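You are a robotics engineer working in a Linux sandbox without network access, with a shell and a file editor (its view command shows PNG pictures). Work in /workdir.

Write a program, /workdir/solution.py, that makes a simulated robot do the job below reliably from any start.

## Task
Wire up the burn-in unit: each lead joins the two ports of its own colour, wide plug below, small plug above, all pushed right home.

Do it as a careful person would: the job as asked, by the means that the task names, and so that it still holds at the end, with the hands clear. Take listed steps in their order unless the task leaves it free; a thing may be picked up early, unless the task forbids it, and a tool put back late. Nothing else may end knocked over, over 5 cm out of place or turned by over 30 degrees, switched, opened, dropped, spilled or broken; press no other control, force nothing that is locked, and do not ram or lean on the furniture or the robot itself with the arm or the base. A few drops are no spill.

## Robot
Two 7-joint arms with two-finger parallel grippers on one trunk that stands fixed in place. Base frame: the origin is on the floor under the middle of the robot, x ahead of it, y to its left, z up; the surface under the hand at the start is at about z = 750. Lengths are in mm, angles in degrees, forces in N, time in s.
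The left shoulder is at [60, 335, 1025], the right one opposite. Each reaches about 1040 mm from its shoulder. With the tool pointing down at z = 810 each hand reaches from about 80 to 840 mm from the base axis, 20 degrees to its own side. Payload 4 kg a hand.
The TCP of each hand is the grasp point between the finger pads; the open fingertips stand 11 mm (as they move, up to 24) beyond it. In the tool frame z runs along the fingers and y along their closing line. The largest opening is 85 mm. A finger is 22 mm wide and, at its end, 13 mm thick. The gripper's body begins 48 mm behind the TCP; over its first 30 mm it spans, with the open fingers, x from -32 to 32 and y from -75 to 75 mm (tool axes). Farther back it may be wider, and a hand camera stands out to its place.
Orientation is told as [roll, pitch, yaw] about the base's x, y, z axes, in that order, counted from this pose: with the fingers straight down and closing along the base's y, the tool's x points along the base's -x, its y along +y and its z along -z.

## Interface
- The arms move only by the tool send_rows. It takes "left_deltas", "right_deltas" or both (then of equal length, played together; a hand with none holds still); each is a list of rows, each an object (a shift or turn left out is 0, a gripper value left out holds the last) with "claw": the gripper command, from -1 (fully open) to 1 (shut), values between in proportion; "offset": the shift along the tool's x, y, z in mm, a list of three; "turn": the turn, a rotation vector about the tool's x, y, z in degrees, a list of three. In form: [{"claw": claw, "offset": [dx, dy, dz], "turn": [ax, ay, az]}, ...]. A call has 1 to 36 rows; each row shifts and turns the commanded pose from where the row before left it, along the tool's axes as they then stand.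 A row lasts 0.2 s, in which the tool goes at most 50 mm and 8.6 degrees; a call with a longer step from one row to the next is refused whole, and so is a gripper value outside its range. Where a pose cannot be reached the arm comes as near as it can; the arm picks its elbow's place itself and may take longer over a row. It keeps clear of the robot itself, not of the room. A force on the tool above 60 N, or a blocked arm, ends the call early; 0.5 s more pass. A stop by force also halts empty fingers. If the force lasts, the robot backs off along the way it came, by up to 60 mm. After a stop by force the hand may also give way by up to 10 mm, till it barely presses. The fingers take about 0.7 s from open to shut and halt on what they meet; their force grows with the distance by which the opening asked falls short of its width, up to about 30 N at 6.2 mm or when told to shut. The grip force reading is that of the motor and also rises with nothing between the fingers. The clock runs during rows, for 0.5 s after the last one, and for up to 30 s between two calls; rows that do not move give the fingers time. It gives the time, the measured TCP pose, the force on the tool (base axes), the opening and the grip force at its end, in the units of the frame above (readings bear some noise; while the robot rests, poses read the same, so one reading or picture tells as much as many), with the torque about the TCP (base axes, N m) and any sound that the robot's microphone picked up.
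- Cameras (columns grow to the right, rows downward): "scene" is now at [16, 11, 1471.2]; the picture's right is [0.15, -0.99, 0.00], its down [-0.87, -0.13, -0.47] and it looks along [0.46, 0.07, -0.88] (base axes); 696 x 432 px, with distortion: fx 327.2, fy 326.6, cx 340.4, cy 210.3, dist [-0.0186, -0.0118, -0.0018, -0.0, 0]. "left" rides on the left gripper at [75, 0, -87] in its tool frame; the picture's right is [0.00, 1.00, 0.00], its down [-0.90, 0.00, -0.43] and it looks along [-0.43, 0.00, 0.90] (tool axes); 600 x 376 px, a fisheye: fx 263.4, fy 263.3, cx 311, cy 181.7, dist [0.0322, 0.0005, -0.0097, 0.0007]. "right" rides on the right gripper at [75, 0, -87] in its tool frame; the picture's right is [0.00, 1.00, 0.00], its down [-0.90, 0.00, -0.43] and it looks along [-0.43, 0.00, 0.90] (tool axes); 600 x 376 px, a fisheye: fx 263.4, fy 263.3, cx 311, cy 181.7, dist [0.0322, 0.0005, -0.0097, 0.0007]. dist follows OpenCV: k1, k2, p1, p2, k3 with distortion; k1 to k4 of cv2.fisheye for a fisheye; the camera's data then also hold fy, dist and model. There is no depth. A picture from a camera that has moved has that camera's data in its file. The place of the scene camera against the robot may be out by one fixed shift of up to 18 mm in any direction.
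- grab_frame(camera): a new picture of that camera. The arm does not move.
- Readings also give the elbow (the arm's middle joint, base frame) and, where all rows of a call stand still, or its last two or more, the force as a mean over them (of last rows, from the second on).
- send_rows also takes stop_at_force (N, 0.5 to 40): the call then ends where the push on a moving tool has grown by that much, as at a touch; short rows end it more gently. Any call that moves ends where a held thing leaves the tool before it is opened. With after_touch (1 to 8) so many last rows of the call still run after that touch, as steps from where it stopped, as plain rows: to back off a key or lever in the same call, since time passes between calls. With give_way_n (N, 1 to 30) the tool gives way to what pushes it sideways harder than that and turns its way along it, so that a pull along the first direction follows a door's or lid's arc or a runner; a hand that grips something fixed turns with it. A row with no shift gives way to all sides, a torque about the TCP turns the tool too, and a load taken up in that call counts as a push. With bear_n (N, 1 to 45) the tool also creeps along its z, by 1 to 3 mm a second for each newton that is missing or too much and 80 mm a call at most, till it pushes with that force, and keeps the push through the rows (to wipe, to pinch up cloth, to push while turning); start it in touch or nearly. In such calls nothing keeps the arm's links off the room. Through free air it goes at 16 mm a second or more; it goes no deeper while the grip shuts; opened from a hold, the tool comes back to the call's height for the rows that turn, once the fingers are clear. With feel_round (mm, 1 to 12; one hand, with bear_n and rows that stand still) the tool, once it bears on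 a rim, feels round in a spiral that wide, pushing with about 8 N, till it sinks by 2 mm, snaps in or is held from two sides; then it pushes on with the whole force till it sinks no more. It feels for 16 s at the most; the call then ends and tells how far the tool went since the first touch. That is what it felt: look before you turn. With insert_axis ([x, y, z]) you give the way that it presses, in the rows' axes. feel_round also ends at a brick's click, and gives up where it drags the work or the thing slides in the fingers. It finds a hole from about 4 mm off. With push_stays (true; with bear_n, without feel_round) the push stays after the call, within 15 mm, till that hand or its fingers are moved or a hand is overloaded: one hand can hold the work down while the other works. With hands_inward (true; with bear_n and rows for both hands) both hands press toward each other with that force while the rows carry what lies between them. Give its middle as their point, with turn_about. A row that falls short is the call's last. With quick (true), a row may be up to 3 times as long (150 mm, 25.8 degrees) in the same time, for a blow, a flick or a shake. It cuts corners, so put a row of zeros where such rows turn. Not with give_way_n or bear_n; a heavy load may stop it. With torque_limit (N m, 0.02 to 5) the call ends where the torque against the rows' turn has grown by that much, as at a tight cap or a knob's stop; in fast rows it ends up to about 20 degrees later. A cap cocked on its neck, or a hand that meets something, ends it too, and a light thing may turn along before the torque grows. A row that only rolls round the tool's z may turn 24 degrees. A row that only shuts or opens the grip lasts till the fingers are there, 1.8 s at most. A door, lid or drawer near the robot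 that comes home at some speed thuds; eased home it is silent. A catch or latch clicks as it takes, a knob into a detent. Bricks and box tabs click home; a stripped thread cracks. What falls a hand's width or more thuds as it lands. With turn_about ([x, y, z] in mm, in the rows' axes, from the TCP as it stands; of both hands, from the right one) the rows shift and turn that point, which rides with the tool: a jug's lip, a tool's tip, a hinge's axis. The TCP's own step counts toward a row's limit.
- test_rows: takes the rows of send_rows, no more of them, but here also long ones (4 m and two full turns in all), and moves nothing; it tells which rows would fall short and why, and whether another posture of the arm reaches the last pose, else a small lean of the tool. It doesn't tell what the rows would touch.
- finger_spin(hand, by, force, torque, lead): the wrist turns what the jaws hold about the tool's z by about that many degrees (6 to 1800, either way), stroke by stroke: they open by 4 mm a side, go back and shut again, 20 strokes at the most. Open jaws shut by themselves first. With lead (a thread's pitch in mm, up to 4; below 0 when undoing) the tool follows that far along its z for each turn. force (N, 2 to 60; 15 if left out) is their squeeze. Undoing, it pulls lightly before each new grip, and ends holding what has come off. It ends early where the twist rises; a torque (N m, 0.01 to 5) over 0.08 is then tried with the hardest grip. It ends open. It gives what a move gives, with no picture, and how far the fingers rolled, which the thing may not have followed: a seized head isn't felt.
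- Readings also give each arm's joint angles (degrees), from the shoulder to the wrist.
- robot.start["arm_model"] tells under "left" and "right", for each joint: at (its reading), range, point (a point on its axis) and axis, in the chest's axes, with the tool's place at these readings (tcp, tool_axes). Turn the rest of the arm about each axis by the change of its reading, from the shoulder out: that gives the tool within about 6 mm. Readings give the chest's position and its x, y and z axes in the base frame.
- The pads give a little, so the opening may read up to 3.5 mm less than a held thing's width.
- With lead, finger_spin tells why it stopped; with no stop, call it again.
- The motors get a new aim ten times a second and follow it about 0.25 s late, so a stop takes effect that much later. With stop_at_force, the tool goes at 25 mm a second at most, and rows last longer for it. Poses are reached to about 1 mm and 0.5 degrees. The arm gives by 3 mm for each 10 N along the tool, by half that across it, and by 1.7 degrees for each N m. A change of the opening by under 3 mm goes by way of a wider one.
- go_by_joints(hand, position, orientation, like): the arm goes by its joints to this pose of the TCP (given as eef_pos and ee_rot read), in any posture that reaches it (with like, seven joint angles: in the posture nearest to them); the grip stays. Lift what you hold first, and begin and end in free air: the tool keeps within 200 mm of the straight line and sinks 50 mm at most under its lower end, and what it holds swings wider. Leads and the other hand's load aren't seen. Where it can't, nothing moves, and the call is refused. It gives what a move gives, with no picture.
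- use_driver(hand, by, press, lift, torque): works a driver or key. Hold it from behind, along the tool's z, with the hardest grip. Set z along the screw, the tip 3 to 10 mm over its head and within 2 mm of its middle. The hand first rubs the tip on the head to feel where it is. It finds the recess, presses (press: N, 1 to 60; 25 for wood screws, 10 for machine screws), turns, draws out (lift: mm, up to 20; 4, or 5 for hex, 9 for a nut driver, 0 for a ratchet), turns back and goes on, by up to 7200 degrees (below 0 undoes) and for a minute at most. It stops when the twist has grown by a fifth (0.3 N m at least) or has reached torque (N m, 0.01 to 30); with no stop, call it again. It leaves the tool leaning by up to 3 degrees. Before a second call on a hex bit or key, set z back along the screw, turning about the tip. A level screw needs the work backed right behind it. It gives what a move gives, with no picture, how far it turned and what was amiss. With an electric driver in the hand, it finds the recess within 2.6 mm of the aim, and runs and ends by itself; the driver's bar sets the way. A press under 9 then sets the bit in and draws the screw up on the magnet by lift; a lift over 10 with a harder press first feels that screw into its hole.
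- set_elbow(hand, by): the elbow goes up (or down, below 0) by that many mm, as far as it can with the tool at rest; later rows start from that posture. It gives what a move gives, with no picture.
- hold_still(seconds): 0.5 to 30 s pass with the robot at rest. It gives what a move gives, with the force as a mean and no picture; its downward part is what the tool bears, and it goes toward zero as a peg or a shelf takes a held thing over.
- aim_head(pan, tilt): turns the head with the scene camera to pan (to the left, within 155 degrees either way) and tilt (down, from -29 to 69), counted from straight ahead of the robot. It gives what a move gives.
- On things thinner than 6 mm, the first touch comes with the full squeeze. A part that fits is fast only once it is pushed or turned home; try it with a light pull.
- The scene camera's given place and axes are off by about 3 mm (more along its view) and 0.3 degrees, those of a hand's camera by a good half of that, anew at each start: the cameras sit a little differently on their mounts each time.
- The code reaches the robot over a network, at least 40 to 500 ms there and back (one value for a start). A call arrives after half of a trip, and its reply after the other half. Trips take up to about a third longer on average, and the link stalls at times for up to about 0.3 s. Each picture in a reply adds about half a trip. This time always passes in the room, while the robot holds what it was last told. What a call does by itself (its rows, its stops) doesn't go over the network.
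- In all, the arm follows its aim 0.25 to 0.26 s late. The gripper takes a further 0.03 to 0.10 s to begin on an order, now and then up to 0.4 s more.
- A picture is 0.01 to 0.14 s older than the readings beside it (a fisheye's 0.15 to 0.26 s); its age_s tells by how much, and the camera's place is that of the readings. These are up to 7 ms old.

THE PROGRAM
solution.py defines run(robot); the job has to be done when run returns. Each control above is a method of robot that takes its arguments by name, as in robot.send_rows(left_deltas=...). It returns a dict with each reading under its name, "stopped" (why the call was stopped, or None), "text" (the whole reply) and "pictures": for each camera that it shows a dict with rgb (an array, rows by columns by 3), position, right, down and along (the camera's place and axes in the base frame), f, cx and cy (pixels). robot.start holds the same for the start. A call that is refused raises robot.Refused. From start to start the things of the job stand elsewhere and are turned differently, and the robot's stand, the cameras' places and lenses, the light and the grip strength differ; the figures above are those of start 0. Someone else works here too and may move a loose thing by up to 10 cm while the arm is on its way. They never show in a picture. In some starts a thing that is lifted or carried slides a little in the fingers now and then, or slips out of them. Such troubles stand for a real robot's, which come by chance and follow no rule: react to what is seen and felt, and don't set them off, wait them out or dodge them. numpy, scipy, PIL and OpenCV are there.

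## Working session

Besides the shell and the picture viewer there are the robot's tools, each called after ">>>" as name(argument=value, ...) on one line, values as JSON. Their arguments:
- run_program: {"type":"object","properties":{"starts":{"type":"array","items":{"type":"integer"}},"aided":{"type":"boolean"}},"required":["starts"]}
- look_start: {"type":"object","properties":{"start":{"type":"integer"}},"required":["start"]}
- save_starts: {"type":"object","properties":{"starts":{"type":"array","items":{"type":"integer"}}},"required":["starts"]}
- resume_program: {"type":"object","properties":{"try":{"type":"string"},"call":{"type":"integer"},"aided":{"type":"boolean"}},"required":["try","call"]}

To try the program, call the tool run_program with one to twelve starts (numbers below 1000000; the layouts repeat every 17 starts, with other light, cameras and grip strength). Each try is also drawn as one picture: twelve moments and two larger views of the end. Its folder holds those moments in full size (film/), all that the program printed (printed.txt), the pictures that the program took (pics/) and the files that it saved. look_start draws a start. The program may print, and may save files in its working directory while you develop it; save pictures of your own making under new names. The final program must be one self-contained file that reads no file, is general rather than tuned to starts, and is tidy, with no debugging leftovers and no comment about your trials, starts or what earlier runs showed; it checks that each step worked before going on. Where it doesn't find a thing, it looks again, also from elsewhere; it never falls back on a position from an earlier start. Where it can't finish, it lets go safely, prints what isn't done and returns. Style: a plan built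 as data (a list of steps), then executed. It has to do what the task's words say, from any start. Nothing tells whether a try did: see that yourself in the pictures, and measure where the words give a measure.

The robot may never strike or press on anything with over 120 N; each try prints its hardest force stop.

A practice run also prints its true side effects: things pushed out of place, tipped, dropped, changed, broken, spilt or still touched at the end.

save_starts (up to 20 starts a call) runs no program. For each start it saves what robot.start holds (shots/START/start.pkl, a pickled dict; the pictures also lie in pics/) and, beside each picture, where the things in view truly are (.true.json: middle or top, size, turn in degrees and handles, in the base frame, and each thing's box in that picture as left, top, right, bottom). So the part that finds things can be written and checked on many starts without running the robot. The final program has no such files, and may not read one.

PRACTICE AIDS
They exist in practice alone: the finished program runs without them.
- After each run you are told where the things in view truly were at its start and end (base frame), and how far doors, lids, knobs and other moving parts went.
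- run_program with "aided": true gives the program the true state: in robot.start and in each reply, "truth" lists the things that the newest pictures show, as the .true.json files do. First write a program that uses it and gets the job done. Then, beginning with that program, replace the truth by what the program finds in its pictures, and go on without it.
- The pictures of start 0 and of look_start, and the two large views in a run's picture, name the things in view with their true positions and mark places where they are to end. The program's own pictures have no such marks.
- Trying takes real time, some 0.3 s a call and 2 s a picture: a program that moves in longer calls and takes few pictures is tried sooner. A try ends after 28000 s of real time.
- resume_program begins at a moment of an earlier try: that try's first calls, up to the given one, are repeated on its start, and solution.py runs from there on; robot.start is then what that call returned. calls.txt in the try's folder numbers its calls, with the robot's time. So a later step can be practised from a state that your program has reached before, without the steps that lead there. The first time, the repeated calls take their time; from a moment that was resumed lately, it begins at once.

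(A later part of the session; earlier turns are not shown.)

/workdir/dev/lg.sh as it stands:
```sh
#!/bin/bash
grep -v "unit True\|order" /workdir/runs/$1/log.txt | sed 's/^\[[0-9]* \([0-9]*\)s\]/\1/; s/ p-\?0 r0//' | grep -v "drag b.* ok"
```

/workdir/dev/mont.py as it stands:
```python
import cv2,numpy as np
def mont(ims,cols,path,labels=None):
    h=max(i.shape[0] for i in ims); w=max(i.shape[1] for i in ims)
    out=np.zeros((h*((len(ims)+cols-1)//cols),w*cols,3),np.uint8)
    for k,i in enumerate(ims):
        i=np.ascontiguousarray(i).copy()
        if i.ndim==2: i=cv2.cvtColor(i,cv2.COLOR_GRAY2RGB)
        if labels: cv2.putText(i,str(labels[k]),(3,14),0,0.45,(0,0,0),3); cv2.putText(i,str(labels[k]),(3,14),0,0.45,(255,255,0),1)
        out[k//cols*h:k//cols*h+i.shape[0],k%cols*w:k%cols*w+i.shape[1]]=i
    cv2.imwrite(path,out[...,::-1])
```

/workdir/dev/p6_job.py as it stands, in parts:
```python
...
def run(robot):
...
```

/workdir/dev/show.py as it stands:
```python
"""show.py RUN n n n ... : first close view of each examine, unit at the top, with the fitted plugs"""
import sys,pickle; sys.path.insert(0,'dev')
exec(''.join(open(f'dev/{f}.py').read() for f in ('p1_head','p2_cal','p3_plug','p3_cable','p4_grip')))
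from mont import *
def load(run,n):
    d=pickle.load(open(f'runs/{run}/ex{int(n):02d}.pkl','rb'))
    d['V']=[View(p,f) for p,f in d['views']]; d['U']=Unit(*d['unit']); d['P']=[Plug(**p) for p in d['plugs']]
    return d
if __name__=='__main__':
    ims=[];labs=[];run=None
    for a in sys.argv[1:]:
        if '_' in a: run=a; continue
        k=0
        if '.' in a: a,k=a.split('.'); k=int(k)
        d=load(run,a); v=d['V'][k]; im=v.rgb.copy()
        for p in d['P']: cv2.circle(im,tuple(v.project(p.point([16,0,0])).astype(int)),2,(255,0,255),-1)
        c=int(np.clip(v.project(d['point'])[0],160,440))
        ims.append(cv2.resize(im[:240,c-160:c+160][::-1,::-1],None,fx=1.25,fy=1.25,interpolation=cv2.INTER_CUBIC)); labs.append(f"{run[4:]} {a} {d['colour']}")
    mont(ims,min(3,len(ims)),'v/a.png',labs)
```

View /workdir/runs/021_start57/film.png

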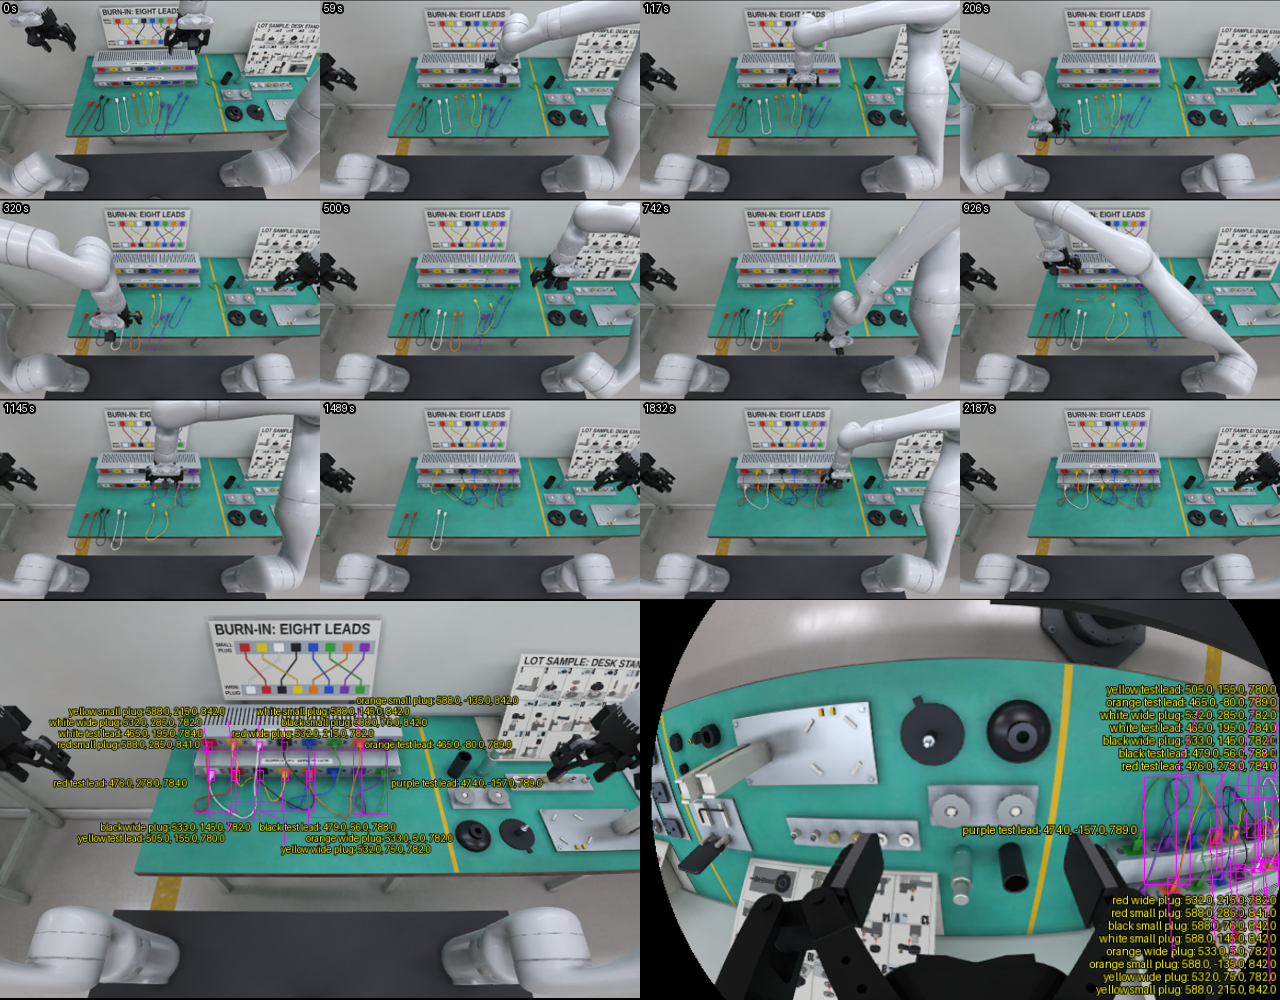

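```bash
cd /workdir; dev/lg.sh 021_start65 | cut -c1-170
```

```text
508 ex10 gre w (-180,-297,4) y-10 | r lay b4 c0.0 >(-90,45) h-80 C0.0 ok w15.9
569 ex11 gre s (-125,35,3) y111 | r plug b4 c0.3 ok w12.1
651 ex12 pur w (-160,-125,4) y-1 | r lay b4 sl24 c1.7 >(-75,105) h-90 C1.7 ok w15.7
742 ex13 pur s (-90,113,5) y93 p1 r3 | r plug b4 z3 c0.0 ok w12.5
771     ! r []  the force on the tool changed by as much as was asked; the  (35,-245,112) (-3,-0,-0)
771     push (1.6,0.6,-1.6)  w 12.5 (-3,-0,-0) 
778     FEEL (531.8,-355.8,866.6) heard: snap w 12.5 (-10,0,0) 
835 ex14 ora w (-176,51,4) y-9 | r lay b4 sl-12 c0.7 >(-165,-300) h80 C0.7 ok w15.9
933 ex15 ora s (-171,-293,3) y-95 | r plug b4 sl-12 c0.4 ok w12.5
1020 ex16 blu w (-217,-164,4) y-6 | l lay b4 c0.0 >(-75,165) h-90 C0.1 ok w15.9
1127 ex17 blu s (-89,178,6) y95 p1 r3 | r plug b4 z4 c0.0 ok w12.6
1151     ! r []  the force on the tool changed by as much as was asked; the  (35,-34,114) (-3,1,-0)
1151     push (1.4,1.2,-0.4)  w 12.5 (-3,1,-0) 
1156     FEEL (532.3,-145.2,866.6) heard: snap w 12.5 (-9,-0,1) 
1217 ex18 yel w (-174,-12,7) y45 p7 r-4 | r lay b4 z5 c0.7 >(-210,-195) h60 C0.8 ok w17.0
1276     ! r []  the force on the tool changed by as much as was asked; the  (-21,36,53) (2,1,-3)
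1276     push (3.3,0.7,-0.6)  w 16.2 (2,1,-3) 
1293     FEEL (471.1,-73.9,805.2)  w 15.9 (-8,-0,-0) unstopped
1299     PUSH FAILED w 15.9
1359 NOT FOUND yellow wide
1395 ex21 yel s (-220,-193,5) y-107 p3 r-3 | l LIFT b26 c0.0 >(-75,270) h-110 C1.9 ok w2.4
1521 ex22 yel w (-68,255,4) y66 | l lay b4 c0.1 >(-150,-240) h100 C0.3 ok w16.0
1635 ex23 yel s (-164,-228,6) y-105 p12 r-2 | r plug b4 z4 c0.8 ok w12.3
1722 ex24 bla w (-246,228,4) y31 sc0.60 | l lay b4 c0.0 >(-210,-75) h60 C0.1 ok w16.0
1823 ex25 bla s (-223,-89,3) y-104 sc0.64 | r plug b4 c0.3 ok w12.6
1899 ex26 whi w (-149,201,4) y-5 | l lay b4 c0.0 >(-195,0) h60 C0.0 ok w16.0
1996 ex27 whi s (-211,-5,3) y-120 | r plug b4 c0.4 ok w12.4
2075 ex28 red w (-169,313,4) y-11 | l LIFT b28 c0.1 >(-180,-60) h100 C2.0 ok w2.5
2224 ex30 red w (-245,331,4) y85 | r lay b4 c0.0 >(-210,-30) h60 C0.0 ok w15.9
2319 ex31 red s (-206,-31,7) y-122 p6 r-22 | r plug b4 z5 c0.3 ok w8.9
2325     PUSH FAILED w 7.5
2333     ! r []  the force on the tool changed by as much as was asked; the  (-203,-28,32) (-0,1,0)
2352 ex32 red s (-204,-40,8) y-130 p6 r84 NO MOVE 0 1.7
2392     ! l ['heard: pop']  (-49,175,53) (0,0,0)
2462     UNPLUG red wide FAILED w15.9
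2491 ex33 red s (-202,40,7) y-115 p4 r89 NO MOVE 0 1.7
2533     ! r ['heard: pop']  (-48,174,52) (-0,0,0)
2603     UNPLUG red wide FAILED w15.9
2612 ex34 red s (-164,-43,7) y-108 p8 r-89 NO MOVE 0 1.7
2654     ! l ['heard: pop']  (-50,175,52) (-0,-0,-0)
2722     UNPLUG red wide FAILED w16.0
2766 ex35 red s (-204,57,6) y-125 p5 r-19 | l plug b4 z4 c0.3 ok w7.9
2772     PUSH FAILED w 7.2
2779     ! l []  the force on the tool changed by as much as was asked; the  (-200,59,34) (0,0,-0)
2811 ex36 red s (-203,43,7) y-124 p6 r87 NO MOVE 0 1.7
2853     ! r ['heard: pop']  (-49,176,52) (-0,-0,0)
2919     UNPLUG red wide FAILED w16.0
2952 ex37 red s (-196,-15,7) y-122 p9 r-14 | l plug b4 z5 c0.3 ok w14.6
2958     PUSH FAILED w 14.0
2983 seats pur-w(0.0,-0.8) gre-w(0.0,-0.2) ora-s(0.2,0.5) pur-s(0.2,-0.2)
2988 seats ora-w(1.0,-0.5) blu-w(1.0,0.2) blu-s(0.5,0.2) gre-s(0.5,0.0)
2993 seats bla-w(1.8,0.2) yel-w(1.5,0.2) whi-s(0.0,0.5) bla-s(0.8,0.5)
3006     ! r []  the force on the tool changed by as much as was asked; the  (-20,105,52) (-2,-0,1)
3011     PRESS AGAIN black wide 1.75
3023     ! r []  the force on the tool changed by as much as was asked; the  (-20,35,52) (-3,1,1)
3028     PRESS AGAIN yellow wide 1.5
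3032 seats bla-w(1.5,0.0) yel-w(1.5,0.0) whi-s(0.2,0.5) bla-s(1.0,0.5)
3051     PRESS AGAIN black wide 1.5
3064     ! r []  the force on the tool changed by as much as was asked; the  (-19,35,52) (-2,-1,1)
3070     PRESS AGAIN yellow wide 1.5
3073 seats bla-w(1.5,0.2) yel-w(1.5,0.0) whi-s(0.0,0.5) bla-s(0.8,0.2)
3089 seats whi-w(0.8,0.0) red-w(0.5,0.5) red-sNONE yel-s(-0.8,0.5)
3107 ex38 red s (-195,-27,11) y-161 p9 r90 NO MOVE 0 1.7
3148     ! l ['heard: pop']  (-50,176,52) (0,0,0)
3218     UNPLUG red wide FAILED w16.1
3251 ex39 red s (-163,-27,6) y-110 p12 r-9 | r plug b4 z4 c0.3 ok w7.3
3257     PUSH FAILED w 7.3
3283 ex40 red s (-161,-34,8) y-124 p7 r90 NO MOVE 0 1.7
3323     ! l ['heard: pop']  (-49,175,52) (-1,-0,-0)
3394     UNPLUG red wide FAILED w15.7
3418 ex41 red s (-222,263,7) y92 p1 r-2 | l plug b4 z5 c0.0 ok w8.7
3424     PUSH FAILED w 7.2
3432     ! l []  the force on the tool changed by as much as was asked; the  (-224,258,32) (-0,0,1)
3450 ex42 red s (-231,265,9) y72 p10 r-88 NO MOVE 0 1.7
3492     ! r ['heard: pop']  (-47,175,53) (0,1,0)
3563     UNPLUG red wide FAILED w15.9
3587 ex43 red s (-167,-26,7) y-109 p10 r-14 | r plug b9 z6 c0.6 ok w7.1
3593     PUSH FAILED w 6.8
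3618 ex44 red s (-167,-33,10) y-129 p7 r-87 NO MOVE 0 1.7
3659     ! l ['heard: pop']  (-48,175,51) (0,-0,0)
3731     UNPLUG red wide FAILED w16.2
3740 ex45 red s (-224,253,8) y97 p3 r-89 NO MOVE 0 1.7
3781     ! r ['heard: pop']  (-49,175,52) (1,0,-0)
3851     UNPLUG red wide FAILED w16.1
3870 ex46 red s (-147,138,7) y50 p-4 r84 NO MOVE 0 1.7
3913     ! r ['heard: pop']  (-48,175,51) (0,-1,1)
3979     UNPLUG red wide FAILED w16.1
3988 seats pur-w(0.0,0.5) gre-w(0.2,-0.2) ora-s(0.0,0.5) pur-s(-0.2,-0.2)
3992 seats ora-w(1.0,0.0) blu-w(1.0,-0.5) blu-s(1.0,0.8) gre-s(0.5,0.2)
3996 seats bla-w(1.8,0.0) yel-w(1.5,0.0) whi-s(0.0,0.5) bla-s(0.8,0.2)
4009     ! r []  the force on the tool changed by as much as was asked; the  (-20,105,52) (-1,-1,-1)
4014     PRESS AGAIN black wide 1.75
4029     ! r []  the force on the tool changed by as much as was asked; the  (-20,35,53) (-2,1,0)
4034     PRESS AGAIN yellow wide 1.5
4038 seats bla-w(1.8,0.0) yel-w(2.0,0.2) whi-s(0.5,0.8) bla-s(1.0,0.5)
4051     ! r []  the force on the tool changed by as much as was asked; the  (-20,105,52) (-1,-0,-0)
4057     PRESS AGAIN black wide 1.75
4069     ! r []  the force on the tool changed by as much as was asked; the  (-20,35,52) (-3,-1,0)
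4074     PRESS AGAIN yellow wide 2.0
4078 seats bla-w(1.8,0.2) yel-w(1.8,0.0) whi-s(0.8,0.8) bla-s(1.2,0.2)
4094 seats whi-w(0.5,-0.2) red-w(0.2,1.0) red-sNONE yel-s(-0.8,0.8)
4138 ex47 red s (-202,1,5) y-115 p10 r-5 | l plug b4 z3 c0.3 ok w12.7
4181 seats pur-w(0.2,0.2) gre-w(0.5,-0.5) ora-s(0.2,0.5) pur-s(0.0,0.0)
4185 seats ora-w(1.0,-0.2) blu-w(0.2,0.8) blu-s(0.8,0.8) gre-s(0.8,0.0)
4189 seats bla-w(1.5,-0.2) yel-w(1.5,0.2) whi-s(0.0,0.5) bla-s(1.0,0.2)
```

```bash
cd /workdir; dev/lg.sh 021_start68 | cut -c1-170
```

```text
115 ex1 gre s (20,-398,3) y16 NO MOVE 0 
482     ! l []  the force on the tool changed by as much as was asked; the  (-209,163,24) (-0,-0,2)
535 ex11 gre w (7,-359,4) y16 | r lay b4 c0.0 >(-90,30) h-80 C0.0 ok w15.9
606 ex12 gre s (-95,22,3) y120 | l plug b4 c0.3 ok w12.6
741 ex14 pur w (-160,-94,4) y6 | r lay b4 c0.1 >(-90,105) h-80 C0.3 ok w15.9
838 ex15 pur s (-106,121,3) y98 | l plug b4 c0.0 ok w12.3
928 ex16 ora w (-155,72,4) y1 | l lay b4 c0.0 >(-90,255) h-80 C0.0 ok w15.9
1021 ex17 ora s (-112,255,3) y98 | l plug b4 c0.1 ok w12.6
1109 ex18 blu w (-169,-186,4) y7 | r lay b4 c0.1 >(-210,-300) h60 C0.1 ok w15.9
1179 ex19 blu s (-219,-295,7) y-119 p5 r89 NO MOVE 0 1.7
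1224     ! l ['heard: pop']  (-48,-105,53) (0,-0,-1)
1230     ! l []  the force on the tool changed by as much as was asked; the  (-55,-104,170) (3,-0,-3)
1230     SNAG (-55,-104,170) (3,-0,-3) w16.1
1243     UNPLUG blue wide done w16.1
1286 ex21 blue (-57,-109,5) nothing
1286 NOT FOUND blue wide
1310 ex22 blu s (-225,-293,3) y-107 | r LIFT b-8 c0.0 >(-165,-285) h80 C1.7 ok w12.7
1421 ex23 blu w (-164,-299,9) y-120 p4 r89 | r LIFT b28 z4 c0.0 >(-225,-165) h70 C1.9 ok w1.4
1551 ex25 blu w (-84,209,6) y79 p14 r1 | l lay b4 z6 c0.0 >(-90,180) h-80 C0.0 ok w15.9
1623 ex26 blu s (-90,163,7) y76 p3 r89 NO MOVE 0 1.7
1662     ! r ['heard: pop']  (-47,-105,53) (3,0,2)
1730     UNPLUG blue wide FAILED w15.9
1749 ex27 blu s (-79,129,7) y70 p3 r-89 NO MOVE 0 1.7
1788     ! r ['heard: pop']  (-49,-105,53) (2,-1,1)
1796     ! r ['heard: pop']  (-56,-104,222) (1,0,-1)
1856     UNPLUG blue wide FAILED w16.3
1864 ex28 blu s (-226,-212,7) y-140 p5 r-88 NO MOVE 0 1.7
1906     ! l ['heard: pop']  (-48,-105,52) (-1,0,0)
1919     ! l []  the force on the tool changed by as much as was asked; the  (-52,-105,315) (-1,-2,-4)
1919     SNAG (-52,-105,315) (-1,-2,-4) w15.9
1935     ! l []  the force on the tool changed by as much as was asked; the  (-78,-103,30) (-0,1,3)
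1936     ! l []  the force on the tool passed its limit at 60 N (the reading (-77,-103,30) (-3,11,44)
1938     UNPLUG blue wide done w15.9
2033     ! l []  the held thing left the tool; the commanded pose is now the (-206,-192,30) (-0,0,1)
2037 ex30 blu s (-196,-183,5) y-137 p17 r-1 | l LIFT b-8 z6 c0.0 >(-75,270) h-100 C1.7 FAIL w0.2
2096 ex31 yel w (-152,-5,4) y4 | l lay b4 sl-30 c1.2 >(-105,300) h-80 C1.2 ok w16.1
2187 ex32 yel s (-121,301,5) y106 p2 r3 | l plug b4 z3 c0.3 ok w12.4
2260 ex33 bla w (-168,250,4) y1 | l lay b4 sl24 c0.7 >(-210,-105) h60 C0.7 ok w16.1
2358 ex34 bla s (-223,-123,3) y-110 | l plug b4 c0.3 ok w12.3
2442 ex35 whi w (-175,154,4) y-3 | l lay b4 sl-12 c0.5 >(-210,15) h60 C0.5 ok w15.7
2526 ex36 whi s (-225,15,3) y-104 | l plug b4 c0.3 ok w12.2
2604 ex37 red w (-175,284,4) y-11 | l lay b4 c0.0 >(-210,-30) h60 C0.0 ok w16.1
2685 ex38 red s (-216,-21,7) y-119 p3 r90 NO MOVE 0 1.7
2731     ! l ['heard: pop']  (-48,175,53) (0,0,-0)
2737     ! l []  the force on the tool changed by as much as was asked; the  (-55,176,176) (2,1,-1)
2737     SNAG (-55,176,176) (2,1,-1) w16.1
2750     UNPLUG red wide done w16.1
2796 ex40 red (-173,174,5) nothing
2796 NOT FOUND red wide
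2817 ex41 red s (-225,-17,3) y-116 | l LIFT b-8 c0.0 >(-195,75) h-80 C1.7 ok w12.3
2931 ex42 red w (-188,75,10) y74 p6 r90 | l LIFT b-8 z3 c0.0 >(-210,-75) h80 C1.7 ok w8.0
3056 ex44 red w (-151,284,13) y60 p18 r83 | l LIFT b-8 z3 c0.0 >(-225,75) h-90 C1.9 ok w8.1
3188 ex46 red w (-216,-292,12) y-110 p20 r87 | l LIFT b-8 z3 c0.0 >(-105,300) h-110 C1.7 ok w8.0
3334 ex48 red w (-226,-47,13) y-127 p19 r90 | l LIFT b-8 z3 c0.0 >(-105,300) h-110 C1.9 ok w8.2
3481 ex50 red w (-224,-47,13) y-128 p20 r89 | r LIFT b4 z6 c0.0 >(-225,-120) h80 C1.7 ok w8.3
3612 ex52 red w (-160,253,11) y64 p16 r89 | r LIFT b36 z16 c0.0 >(-105,-255) h110 C1.9 ok w1.9
3691 seats pur-w(-0.2,0.0) gre-w(2.0,0.5) ora-s(-1.2,-0.5) pur-s(0.0,-0.5)
3710     PRESS AGAIN green wide 2.0
3713 seats pur-w(0.2,0.0) gre-w(0.0,0.5) ora-s(0.2,0.0) pur-s(0.0,-0.8)
3729 seats ora-w(-0.2,-0.2) blu-wNONE blu-sNONE gre-sNONE
3734 seats bla-w(0.2,0.5) yel-w(0.2,0.0) whi-s(-1.5,0.0) bla-s(-0.5,-0.2)
3738 seats whi-w(0.8,0.0) red-wNONE red-sNONE yel-s(0.5,0.0)
3761 ex53 gre s (-24,-150,6) y-41 p5 r29 sc0.62 NO MOVE 0 1.7
3778 ex53 gre s (-24,-150,6) y-41 p5 r29 sc0.62 NO MOVE 64 2.5
3798     ! l ['heard: pop']  (-48,-245,52) (1,0,-0)
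3805     ! l []  the force on the tool changed by as much as was asked; the  (-54,-245,196) (2,0,-1)
3805     SNAG (-54,-245,196) (2,0,-1) w16.1
3819     UNPLUG green wide done w16.1
3870 ex54 gre w (-63,-260,4) y-12 | r lay b4 c0.2 >(-240,-75) h-70 C0.7 ok w17.0
3882     ! r ['heard: pop']  the force on the tool changed by as much as was asked; the  (-71,-257,272) (2,1,-5)
3882     SNAG (-71,-257,272) (2,1,-5) w16.7
3950 ex55 gre w (-78,-263,12) y23 p-17 r-3 | r lay b4 z7 c0.0 >(-240,-75) h-70 C0.4 ok w8.3
3998     PUSH FAILED w 8.3
4058 NOT FOUND green wide
4081 ex58 gre s (-184,-95,5) y33 p-1 r9 | r LIFT b4 z3 c0.0 >(-240,90) h-90 C1.9 ok w12.9
4199 ex59 gre w (-261,44,6) y72 p14 r1 | r lay b4 z3 c0.0 >(-225,-315) h60 C0.5 ok w16.0
```

```bash
cd /workdir; dev/lg.sh 021_start75 | cut -c1-170
```

```text
119     ! r []  the force on the tool changed by as much as was asked; the  (-83,-264,24) (0,0,0)
145     ! r []  the force on the tool changed by as much as was asked; the  (-245,-206,26) (1,0,3)
146     ! r []  the force on the tool changed by as much as was asked; the  (-245,-207,26) (1,1,1)
176     ! r []  the force on the tool changed by as much as was asked; the  (-257,-207,27) (1,-1,2)
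177     ! r []  the force on the tool changed by as much as was asked; the  (-257,-207,27) (0,0,3)
182 ex3 pur s (-137,-165,6) y21 p4 r4 | r drag b130 c0.8 FAIL w0.0
387 ex9 pur s (-137,-165,3) y22 | l drag b138 c1.4 FAIL w0.0
469 ex11 gre w (-165,-281,4) y1 | r lay b9 c0.2 >(-75,45) h-90 C0.3 ok w16.1
535 ex12 gre s (-71,56,3) y91 | l plug b4 c0.0 ok w12.4
607 ex13 pur w (-151,-128,4) y10 | r lay b4 c0.0 >(-75,60) h-90 C0.1 ok w16.0
714 ex14 pur s (-86,96,3) y125 | r plug b4 c0.3 ok w12.2
806 ex16 ora s (-169,50,3) y6 | r LIFT b4 c0.1 >(-75,-45) h91 C1.9 ok w12.4
914 ex17 ora w (-105,-44,4) y-97 | l lay b4 c0.3 >(-75,255) h-90 C0.3 ok w15.9
1010 ex18 ora s (-82,274,5) y83 p10 r3 | l plug b4 z3 c0.4 ok w12.4
1102 ex20 blu w (-124,19,6) y40 p8 r3 | r lay b4 z3 c0.0 >(-210,-300) h60 C0.1 ok w16.2
1205 ex21 blu s (-214,-308,5) y-104 p1 r-4 | l plug b4 sl6 z3 c0.6 ok w12.5
1288 ex22 yel w (-167,-16,4) y-1 | l lay b4 sl12 c0.4 >(-210,-210) h60 C0.4 ok w16.0
1393 ex23 yel s (-208,-206,3) y-108 | l plug b4 sl-18 c0.7 ok w12.3
1474     ! l []  the force on the tool changed by as much as was asked; the  (-148,224,30) (-0,-0,2)
1475     ! l []  the force on the tool changed by as much as was asked; the  (-148,224,30) (1,-1,1)
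1481 ex24 bla w (-145,226,4) y16 sc0.57 | l lay b4 z4 c0.1 >(-210,-120) h60 C0.1 FAIL w0.0
1529 ex25 bla w (-145,227,4) y15 sc0.57 | l lay b4 sl18 z4 c0.9 >(-210,-120) h60 C1.0 ok w16.0
1630 ex26 bla s (-214,-120,3) y-121 sc0.64 | r plug b9 c0.6 ok w12.7
1705 ex27 whi w (-143,132,4) y-72 | l lay b4 c0.0 >(-210,15) h60 C0.0 ok w16.0
1787 ex28 whi s (-218,15,3) y-108 | l plug b4 c0.3 ok w12.1
1859 ex29 red w (-174,336,4) y-7 | l lay b4 c0.0 >(-195,-60) h60 C0.0 ok w16.0
1958 ex30 red s (-203,-41,8) y-117 p5 r-81 NO MOVE 0 1.7
2003     ! r ['heard: pop']  (-48,175,52) (0,0,-0)
2068     ! r []  the force on the tool changed by as much as was asked; the  (-28,178,50) (-1,-0,-0)
2068     push (1.3,2.5,-2.1)  w 16.2 (-1,-0,-0) 
2078     FEEL (472.3,215.7,805.8) heard: snap w 16.2 (-9,-2,1) 
2082     UNPLUG red wide FAILED w16.2
2101 ex31 red s (-145,-47,7) y-98 p6 r-86 NO MOVE 0 1.7
2144     ! r ['heard: pop']  (-49,175,51) (-1,0,0)
2211     UNPLUG red wide FAILED w16.1
2230 ex32 red s (-217,11,7) y-112 p7 r89 NO MOVE 0 1.7
2270     ! r ['heard: pop']  (-48,175,51) (1,-1,0)
2333     ! r []  the force on the tool changed by as much as was asked; the  (-27,177,52) (-2,-0,0)
2333     push (1.8,1.7,-0.3)  w 16.0 (-2,-0,0) 
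2339     FEEL (472.6,215.4,805.2) heard: snap w 16.0 (-9,-1,1) 
2343     UNPLUG red wide FAILED w16.0
2375 ex33 red s (-208,-30,7) y-113 p7 r-12 | l plug b4 z5 c0.3 ok w13.9
2381     PUSH FAILED w 13.9
2435 ex34 red s (-212,-41,9) y-134 p16 r-20 | l plug b4 z7 c0.8 ok w6.6
2441     PUSH FAILED w 6.6
2481 ex35 red s (-212,-53,9) y-141 p12 r-88 NO MOVE 0 1.7
2524     ! r ['heard: pop']  (-50,175,53) (0,0,0)
2590     UNPLUG red wide FAILED w15.9
2610 ex36 red s (-216,83,7) y-121 p4 r-90 NO MOVE 0 1.7
2648     ! r ['heard: pop']  (-49,175,53) (0,-0,-0)
2719     UNPLUG red wide FAILED w16.2
2737 ex37 red s (-151,-14,7) y-94 p4 r90 NO MOVE 0 1.7
2779     ! r ['heard: pop']  (-49,176,51) (-1,-0,-0)
2847     UNPLUG red wide FAILED w16.0
2856 seats pur-w(-2.2,0.0) gre-w(0.2,-0.2) ora-s(0.2,-0.5) pur-s(0.2,-0.2)
2860 seats ora-w(0.2,-0.2) blu-w(-0.5,1.0) blu-s(0.0,-0.2) gre-s(-0.2,-1.0)
2875 seats bla-w(0.8,0.0) yel-w(0.5,-0.2) whi-s(-0.8,-0.5) bla-s(0.2,0.5)
2879 seats whi-w(0.0,-0.2) red-w(0.0,0.2) red-sNONE yel-s(-1.0,-0.5)
2888 ex38 red s (-216,32,7) y-111 p4 r86 NO MOVE 0 1.7
2928     ! r ['heard: pop']  (-48,175,52) (0,0,1)
2996     UNPLUG red wide FAILED w16.3
3031 ex39 red s (-172,-33,7) y-101 p8 r-9 | l plug b4 z5 c0.3 ok w7.0
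3036     PUSH FAILED w 7.0
3044     ! l []  the force on the tool changed by as much as was asked; the  (-172,-34,30) (-1,0,-0)
3076 ex40 red s (-171,-35,8) y-103 p5 r84 NO MOVE 0 1.7
3120     ! r ['heard: pop']  (-49,175,51) (0,0,1)
3191     UNPLUG red wide FAILED w15.8
3210 ex41 red s (-149,-43,6) y-98 p11 r-87 NO MOVE 0 1.7
3254     ! r ['heard: pop']  (-49,174,52) (-0,0,-0)
3321     UNPLUG red wide FAILED w16.0
3340 ex42 red s (-135,-42,7) y-93 p5 r-85 NO MOVE 0 1.7
3383     ! r ['heard: pop']  (-50,175,53) (1,0,-0)
3450     UNPLUG red wide FAILED w16.2
3469 ex43 red s (-216,26,7) y-111 p6 r88 NO MOVE 0 1.7
3509     ! r ['heard: pop']  (-50,174,51) (-0,-0,0)
3572     ! r []  the force on the tool changed by as much as was asked; the  (-28,177,52) (-2,-0,0)
3572     push (1.2,1.5,0.1)  w 15.7 (-2,-0,0) 
3589     FEEL (467.7,216.3,800.2)  w 15.7 (-8,-1,-1) unstopped
3595     PUSH FAILED w 15.7
3607     UNPLUG red wide done w15.7
3650 NOT FOUND red wide
3672 ex46 red s (-170,-23,3) y-96 | l LIFT b4 c0.0 >(-225,-135) h90 C1.7 ok w12.6
3782 ex47 red w (-238,-114,9) y-115 p6 r-89 | l LIFT b-8 c0.0 >(-225,-195) h90 C1.7 ok w8.2
3829     ! l []  the force on the tool changed by as much as was asked; the  (-225,181,34) (0,-0,1)
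3911 ex49 red w (-228,170,10) y78 p8 r-90 | r LIFT b-8 z2 c0.0 >(-195,-240) h90 C1.7 ok w8.1
3985 seats pur-w(-2.2,0.0) gre-w(0.5,-0.2) ora-s(-1.2,-0.8) pur-s(0.2,-0.2)
3989 seats ora-w(0.0,-0.2) blu-w(0.2,0.8) blu-s(0.0,0.0) gre-s(0.0,-0.8)
4004 seats bla-w(0.8,0.5) yel-w(0.5,0.0) whi-s(-1.0,0.0) bla-s(0.2,0.2)
4007 seats whi-w(0.5,0.0) red-wNONE red-sNONE yel-s(-0.5,0.0)
4071 ex51 red w (-195,128,11) y77 p16 r90 | l LIFT b-8 z3 c0.0 >(-225,240) h-80 C1.7 ok w7.9
4189 ex53 red w (-159,-120,11) y-91 p19 r-90 | l LIFT b-8 z3 c0.0 >(-180,225) h-90 C1.7 ok w8.2
```

```bash
cd /workdir; dev/lg.sh 021_start63 | cut -c1-170
```

```text
180     ! l []  the force on the tool changed by as much as was asked; the  (-183,283,24) (0,1,1)
341 ex7 gre w (67,-347,4) y12 | r LIFT b36 c0.0 >(-90,-75) h91 C2.0 ok w2.4
431 ex10 gre w (-84,335,4) y84 | l LIFT b4 c0.0 >(-90,165) h-100 C1.9 ok w16.2
517 ex12 gre w (-156,-203,4) y-102 p11 r-1 | r lay b4 z3 c0.3 >(-105,-60) h-100 C1.2 ok w16.0
570 ex13 gre s (-109,-50,3) y88 | r plug b4 c0.0 ok w12.2
704 ex16 pur s (-168,-159,3) y-5 | r LIFT b50 c0.1 >(-75,-30) h92 C2.2 ok w2.2
812 ex17 pur w (-94,16,4) y-97 | r lay b4 c0.0 >(-75,120) h-90 C0.2 ok w15.8
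896 ex18 pur s (-84,123,7) y100 p23 r2 NO MOVE 6 1.7
932 ex18 pur s (-84,123,7) y100 p23 r2 | l SHIFT b-8 z3 c0.0 >(-75,120) h90 C0.3 ok w12.5
938     ! l []  the force on the tool changed by as much as was asked; the  (-75,129,28) (1,0,0)
966 ex19 pur s (-77,125,7) y89 p22 r2 NO MOVE 6 1.7
1003 ex19 pur s (-77,125,7) y89 p22 r2 | l SHIFT b4 z5 c0.0 >(-75,120) h90 C0.8 ok w12.3
1035 ex20 pur s (-78,124,7) y88 p22 r2 NO MOVE 6 1.7
1072 ex20 pur s (-78,124,7) y88 p22 r2 | l SHIFT b-8 z3 c0.2 >(-75,120) h90 C1.3 ok w12.4
1078     ! l []  the force on the tool changed by as much as was asked; the  (-75,128,28) (-2,1,0)
1123     ! r ['heard: pop']  (-48,-175,52) (-0,0,-1)
1192     UNPLUG purple wide FAILED w16.1
1199 ex21 pur s (-225,-215,7) y-101 p23 r-1 NO MOVE 6 1.7
1239 ex21 pur s (-225,-215,7) y-101 p23 r-1 | l SHIFT b-8 z3 c0.0 >(-225,-195) h-120 C0.9 ok w12.4
1267 ex22 pur s (-227,-194,5) y-108 p20 r-0 NO MOVE 6 1.7
1309 ex22 pur s (-227,-194,5) y-108 p20 r-0 | l SHIFT b-8 z6 c0.0 >(-225,-195) h-120 C1.3 FAIL w0.0
1341 ex23 pur s (-227,-194,5) y-108 p19 r-0 | r plug b13 z6 c1.0 ok w12.5
1481 ex25 ora w (-113,56,4) y-8 | l lay b4 sl12 c0.5 >(-90,165) h-80 C0.7 ok w16.1
1574 ex26 ora s (-88,162,3) y95 | r plug b4 c0.0 ok w12.5
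1647 ex27 blu w (-169,-191,4) y6 | r lay b9 c0.3 >(-210,-300) h60 C0.3 ok w16.2
1714 ex28 blu s (-226,-297,8) y-122 p5 r88 sc0.65 NO MOVE 0 1.7
1752     ! l ['heard: pop']  (-49,-106,52) (1,-0,0)
1757     ! l []  the force on the tool changed by as much as was asked; the  (-55,-106,124) (4,1,-2)
1757     SNAG (-55,-106,124) (4,1,-2) w16.1
1768     UNPLUG blue wide done w16.1
1804 NOT FOUND blue wide
1827 ex31 blu s (-237,-300,3) y-115 | r LIFT b-8 c0.0 >(-105,30) h-110 C1.7 ok w12.2
1935 ex32 blu w (-91,48,9) y49 p2 r82 | l LIFT b-8 z2 c0.0 >(-90,90) h-110 C1.7 ok w7.8
2054 ex34 blu w (-203,-253,8) y-141 p6 r4 | r lay b4 z5 c0.4 >(-90,180) h-80 C0.5 ok w10.1
2110     PUSH FAILED w 8.0
2125     ! r []  the force on the tool changed by as much as was asked; the  (-202,-249,36) (-0,0,-0)
2200 ex37 blu w (-224,-241,8) y-78 p4 r26 | r lay b4 z5 c0.0 >(-90,180) h-80 C0.4 ok w7.9
2255     PUSH FAILED w 7.9
2271     ! r []  the force on the tool changed by as much as was asked; the  (-231,-237,32) (-0,-1,1)
2333 ex39 blu w (-239,-243,6) y-76 p8 r-6 | r lay b4 z5 c0.1 >(-210,-300) h60 C0.5 ok w8.2
2373     PUSH FAILED w 8.2
2443 ex40 blu w (-243,-235,4) y-55 | r lay b4 c0.0 >(-75,120) h-90 C0.5 ok w16.2
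2546 ex41 blu s (-54,142,5) y66 p7 r13 | l plug b4 z3 c0.0 ok w13.8
2551     PUSH FAILED w 13.8
2615 ex42 yel w (-171,-36,4) y-11 | l lay b9 sl-18 c1.3 >(-210,-195) h60 C1.3 ok w16.1
2715 ex43 yel s (-215,-187,3) y-104 | l plug b4 sl-18 c0.7 ok w12.2
2794 ex44 bla w (-179,303,4) y-23 | l lay b4 c0.0 >(-225,-120) h70 C0.0 ok w16.1
2897 ex45 bla s (-230,-125,3) y-119 sc0.64 | r plug b4 sl6 c0.6 ok w12.4
2969 ex46 whi w (-159,140,4) y-6 | l lay b4 sl24 c0.8 >(-210,30) h60 C0.8 ok w16.1
3048 ex47 whi s (-218,22,3) y-110 | l plug b4 c0.6 ok w12.5
3118 ex48 red w (-172,201,4) y-22 | l lay b4 sl18 c1.2 >(-225,-45) h70 C1.2 ok w16.1
3224 ex49 red s (-216,-16,3) y-105 | l plug b4 c0.3 ok w12.6
3266 seats pur-w(-0.2,0.0) gre-w(0.0,-0.5) ora-s(0.2,0.2) pur-s(0.2,-0.2)
3270 seats ora-w(0.8,-0.5) blu-w(1.0,0.5) blu-sNONE gre-s(1.8,-4.0)
3280     ! r []  the force on the tool changed by as much as was asked; the  (38,-104,112) (-1,2,0)
3283     PRESS AGAIN green small 1.75
3286 seats ora-w(0.5,-0.5) blu-w(0.0,-0.2) blu-sNONE gre-s(0.2,-0.2)
3300 seats bla-w(0.0,-0.2) yel-w(-0.2,0.0) whi-s(-1.5,-0.2) bla-s(-0.5,0.2)
3304 seats whi-w(0.5,-0.2) red-w(0.2,0.0) red-s(0.0,0.0) yel-s(-0.5,0.0)
3336 ex50 blu s (-69,146,4) y66 p8 r-4 sc0.60 NO MOVE 6 1.7
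3336 ex50 blu s (-69,146,4) y66 p8 r-4 sc0.60 NO MOVE 176 2.5
3351     ! l ['heard: pop']  (-48,-106,53) (-0,0,0)
3357     ! l []  the force on the tool changed by as much as was asked; the  (-54,-105,170) (2,0,-2)
3357     SNAG (-54,-105,170) (2,0,-2) w16.3
3369     UNPLUG blue wide done w16.3
3418 ex52 blue (-70,114,5) nothing
3433 NOT FOUND blue wide
3456 ex55 blue (-70,114,5) nothing
3483 ex56 blu s (-66,-106,10) y-1 p11 r14 | r LIFT b34 z16 c0.0 >(-180,-45) h100 C1.9 ok w2.3
3601 ex58 blu w (-252,359,7) y112 p18 r1 | l lay b4 z4 c0.3 >(-210,105) h-60 C0.3 ok w16.0
3690 ex59 blu s (-200,119,5) y115 p12 r4 | l plug b4 z3 c0.3 ok w12.8
3732 seats pur-w(0.0,0.2) gre-w(0.0,-0.2) ora-s(0.2,0.5) pur-s(0.2,0.0)
3735 seats ora-w(0.5,-0.8) blu-w(1.0,-0.8) blu-s(0.5,0.0) gre-s(2.5,-4.2)
3748     PRESS AGAIN green small 2.5
3751 seats ora-w(0.8,-0.5) blu-w(1.2,-0.8) blu-s(0.8,0.0) gre-s(0.8,-0.8)
3765 seats bla-w(0.2,-0.8) yel-w(-0.5,0.0) whi-s(-0.8,-0.5) bla-s(0.0,0.2)
3769 seats whi-w(0.2,0.5) red-w(0.2,0.0) red-s(0.0,0.8) yel-s(-1.5,-0.2)
3781 seats pur-w(-0.5,0.2) gre-w(-0.5,0.0) ora-s(0.2,0.8) pur-s(0.2,0.5)
```

```bash
cd /workdir; cat dev/t_sv.py; ls runs/021_start68 | head -5; ls runs/021_start68/pics | head; du -sh runs; df -h . | tail -1; python3 dev/show.py 021_start68 38.2 19.2 36.2 021_start75 30.2 021_start65 31.2 021_start63 28.2
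```

```text
import sys,glob,pickle; sys.path.insert(0,'.'); sys.path.insert(0,'dev')
import numpy as np, cv2
from solution import *
from mont import mont
def mos(files,xs=(30,-310),ys=(410,-420),step=1.3,h=3):
    loc=grid(np.arange(xs[0],xs[1],-step),np.arange(ys[0],ys[1],-step),[h])[:,:,0]
    best=np.full(loc.shape[:2],1e9); out=np.zeros(loc.shape,np.float32)
    for f in files:
        p,fix,o,yaw=pickle.load(open(f,'rb')); v=View(p,fix); U=Unit(o,yaw); P=U.point(loc)
        d=np.abs(P[...,1]-v.centre[1])+1e4*(v.sample(v.open_sight,P)<0.9)
        m=d<best; best[m]=d[m]; out[m]=v.sample(v.balanced,P)[m]
    return out.clip(0,255).astype(np.uint8)
def survey(run,k):
    L=[l.split() for l in open(f'runs/{run}/surveys.txt')]
    l=min(L,key=lambda l:abs(float(l[0])-float(k[1:]))) if k[0]=='t' else L[int(k)]
    return l[0],[f'runs/{run}/sv{int(n):04d}_0.pkl' for n in l[1:]]
if __name__=='__main__':
    ims=[];labs=[]
    for a in sys.argv[1:]:
        a,*ks=a.split(':')
        for k in ks or ['-1']:
            t,F=survey(a,k); ims.append(mos(F)); labs.append(f'{a} {t}s')
    mont(ims,2,'v/b.png',labs)
calls.txt
ck1544_0.pkl
ck1544_1.pkl
ck1557_0.pkl
ck1557_1.pkl
000_left.json
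000_left.png
000_right.json
000_right.png
000_scene.json
000_scene.png
007_scene.json
007_scene.png
011_left.json
011_left.png
6.0G	runs
/dev/vda        252G  7.5G   74G  10% /
```

View /workdir/v/a.png

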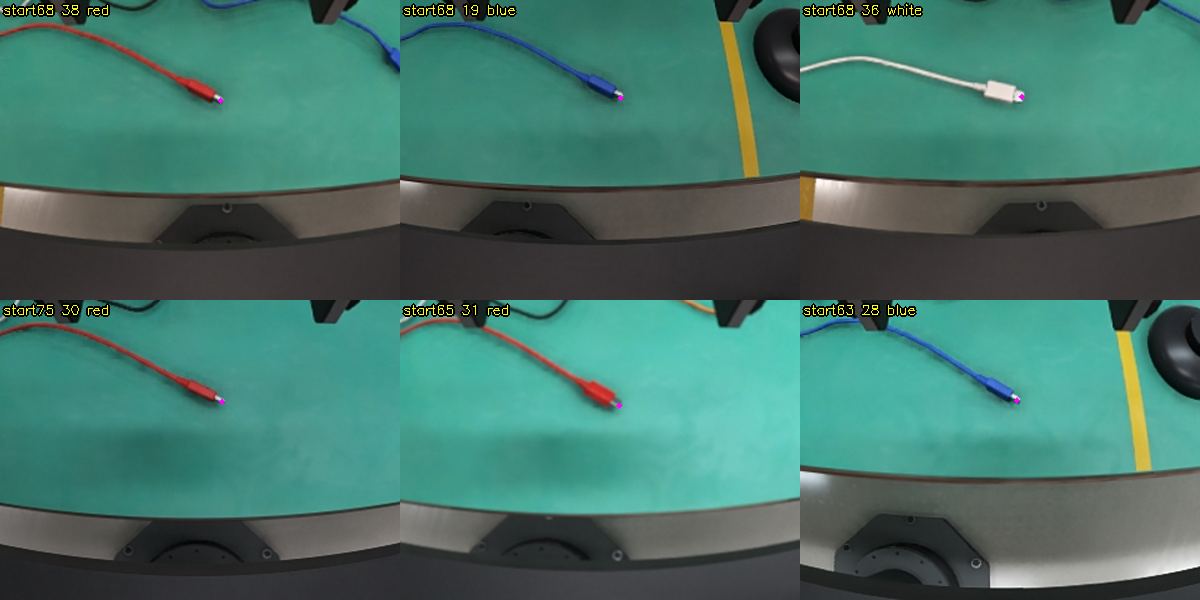

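```bash
cd /workdir; cat > dev/full.py <<'E'
"""full.py RUN n.k ... : whole views, unit at the top"""
import sys; sys.path.insert(0,'dev')
from show import *
ims=[];labs=[]
for a in sys.argv[1:]:
    if '_' in a: run=a; continue
    a,k=a.split('.'); d=load(run,a); ims.append(d['V'][int(k)].rgb[::-1,::-1].copy()); labs.append(f"{run[4:]} {a} {d['colour']}")
mont(ims,2,'v/a.png',labs)
E
python3 dev/full.py 021_start68 38.0 19.0 36.0 021_start75 30.0 021_start57 26.0 18.0; grep -n "" runs/021_start68/moves.txt | awk '$2>=2600 && $2<=2690' | cut -c1-170
```

```text
842:1132 2600 l (311.5,375.6,787.7) ypr (-11.2,0.0,-0.2) miss (-0.0,0.7,0.7) F (-0.6,-0.2,0.9) w 22.9  
843:1133 2602 l (311.1,374.6,774.7) ypr (-11.3,0.0,-0.1) miss (-0.4,-0.3,-0.3) F (0.3,0.9,0.1) w 22.9  
844:1134 2603 l (311.1,374.6,774.7) ypr (-11.3,0.0,-0.1) miss (-0.4,-0.3,-0.3) F (-0.5,0.4,0.1) w 22.9  
845:1135 2604 l (311.1,374.5,774.8) ypr (-11.3,0.1,0.4) miss (-0.2,-0.3,-0.1) F (-0.1,0.1,0.0) w 16.1  
846:1136 2612 l (304.9,375.2,943.2) ypr (-11.3,0.1,0.4) miss - F (-1.2,0.6,-0.9) w 16.1  
847:1137 2620 l (308.1,374.9,1124.0) ypr (-11.3,0.0,0.0) miss - F (0.0,-0.1,-0.9) w 16.1  
848:1138 2628 l (289.5,237.8,1164.0) ypr (18.9,0.1,-0.3) miss - F (-0.2,-0.8,-0.4) w 16.1  
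849:1139 2636 l (263.4,61.6,1166.1) ypr (58.1,0.2,-0.1) miss - F (-0.4,-0.6,-1.2) w 16.1  
850:1140 2644 l (334.3,172.3,1056.1) ypr (59.5,0.3,-0.1) miss - F (-0.2,-0.7,0.6) w 16.1  
851:1141 2652 l (408.6,290.2,944.4) ypr (59.4,0.3,-0.1) miss - F (0.6,-0.3,-0.5) w 16.1  
852:1142 2656 l (438.9,340.0,897.6) ypr (59.5,0.2,-0.1) miss (-2.5,1.5,6.6) F (0.2,-0.2,-0.3) w 16.1  
853:1143 2658 l (450.7,299.7,893.4) ypr (-0.2,0.4,-0.4) miss (-0.3,0.1,2.6) F (-0.6,0.2,-0.4) w 16.1  
854:1144 2664 l (457.9,264.0,803.7) ypr (-0.5,0.0,-0.3) miss (-1.0,-0.6,0.9) F (0.3,0.6,0.2) w 16.1  
855:1145 2666 l (458.2,264.1,802.5) ypr (-0.5,0.0,0.2) miss (-0.7,-0.5,-0.3) F (0.3,0.2,-0.4) w 16.1  
856:1146 2666 l (458.5,264.2,803.6) ypr (0.0,0.0,0.2) miss (-0.4,-0.4,0.8) F (0.1,-0.2,0.2) w 16.1  
857:1147 2667 l (458.2,264.4,802.4) ypr (0.0,0.0,0.2) miss (-0.7,-0.2,-0.4) F (0.4,0.6,0.5) w 16.1  
858:1148 2671 l (474.8,265.1,803.0) ypr (-0.4,0.9,-0.1) miss (-24.1,0.6,0.2) F (-3.6,0.1,1.1) w 16.1 stopped in row 16 (left hand): the force on the tool changed heard: s
859:1149 2673 l (475.6,265.0,803.1) ypr (-0.3,0.0,-0.1) miss (0.8,-0.1,0.1) F (-1.0,0.4,0.1) w 26.4  
860:1150 2674 l (475.0,265.0,827.4) ypr (-0.3,0.0,0.0) miss (-0.2,-0.1,-0.6) F (0.0,-0.7,1.2) w 26.4  
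861:1151 2675 l (474.7,265.4,886.0) ypr (-0.3,-0.1,0.0) miss (-0.4,0.4,1.0) F (-0.4,0.5,-0.5) w 26.4  
862:1152 2678 l (355.9,14.4,976.1) ypr (-0.2,0.0,-0.1) miss (1.2,-0.4,1.1) F (-0.7,-0.8,0.2) w 84.7  
863:1154 2681 l (318.7,107.3,884.6) ypr (-0.2,0.0,-0.1) miss (-0.7,-0.5,-0.4) F (-0.1,0.1,-0.6) w 84.7  
864:1156 2683 l (319.3,31.8,885.0) ypr (0.3,0.1,-0.1) miss (0.1,0.0,0.0) F (-0.3,-0.3,-0.5) w 84.7  
865:1158 2685 l (260.1,69.6,885.5) ypr (-0.2,0.2,0.0) miss (0.8,-0.3,0.5) F (-1.0,0.5,-0.0) w 84.7  
866:1160 2688 l (260.8,69.3,960.3) ypr (-0.2,0.2,-0.2) miss (1.1,-0.5,0.3) F (0.4,-0.1,-0.7) w 84.7  
```

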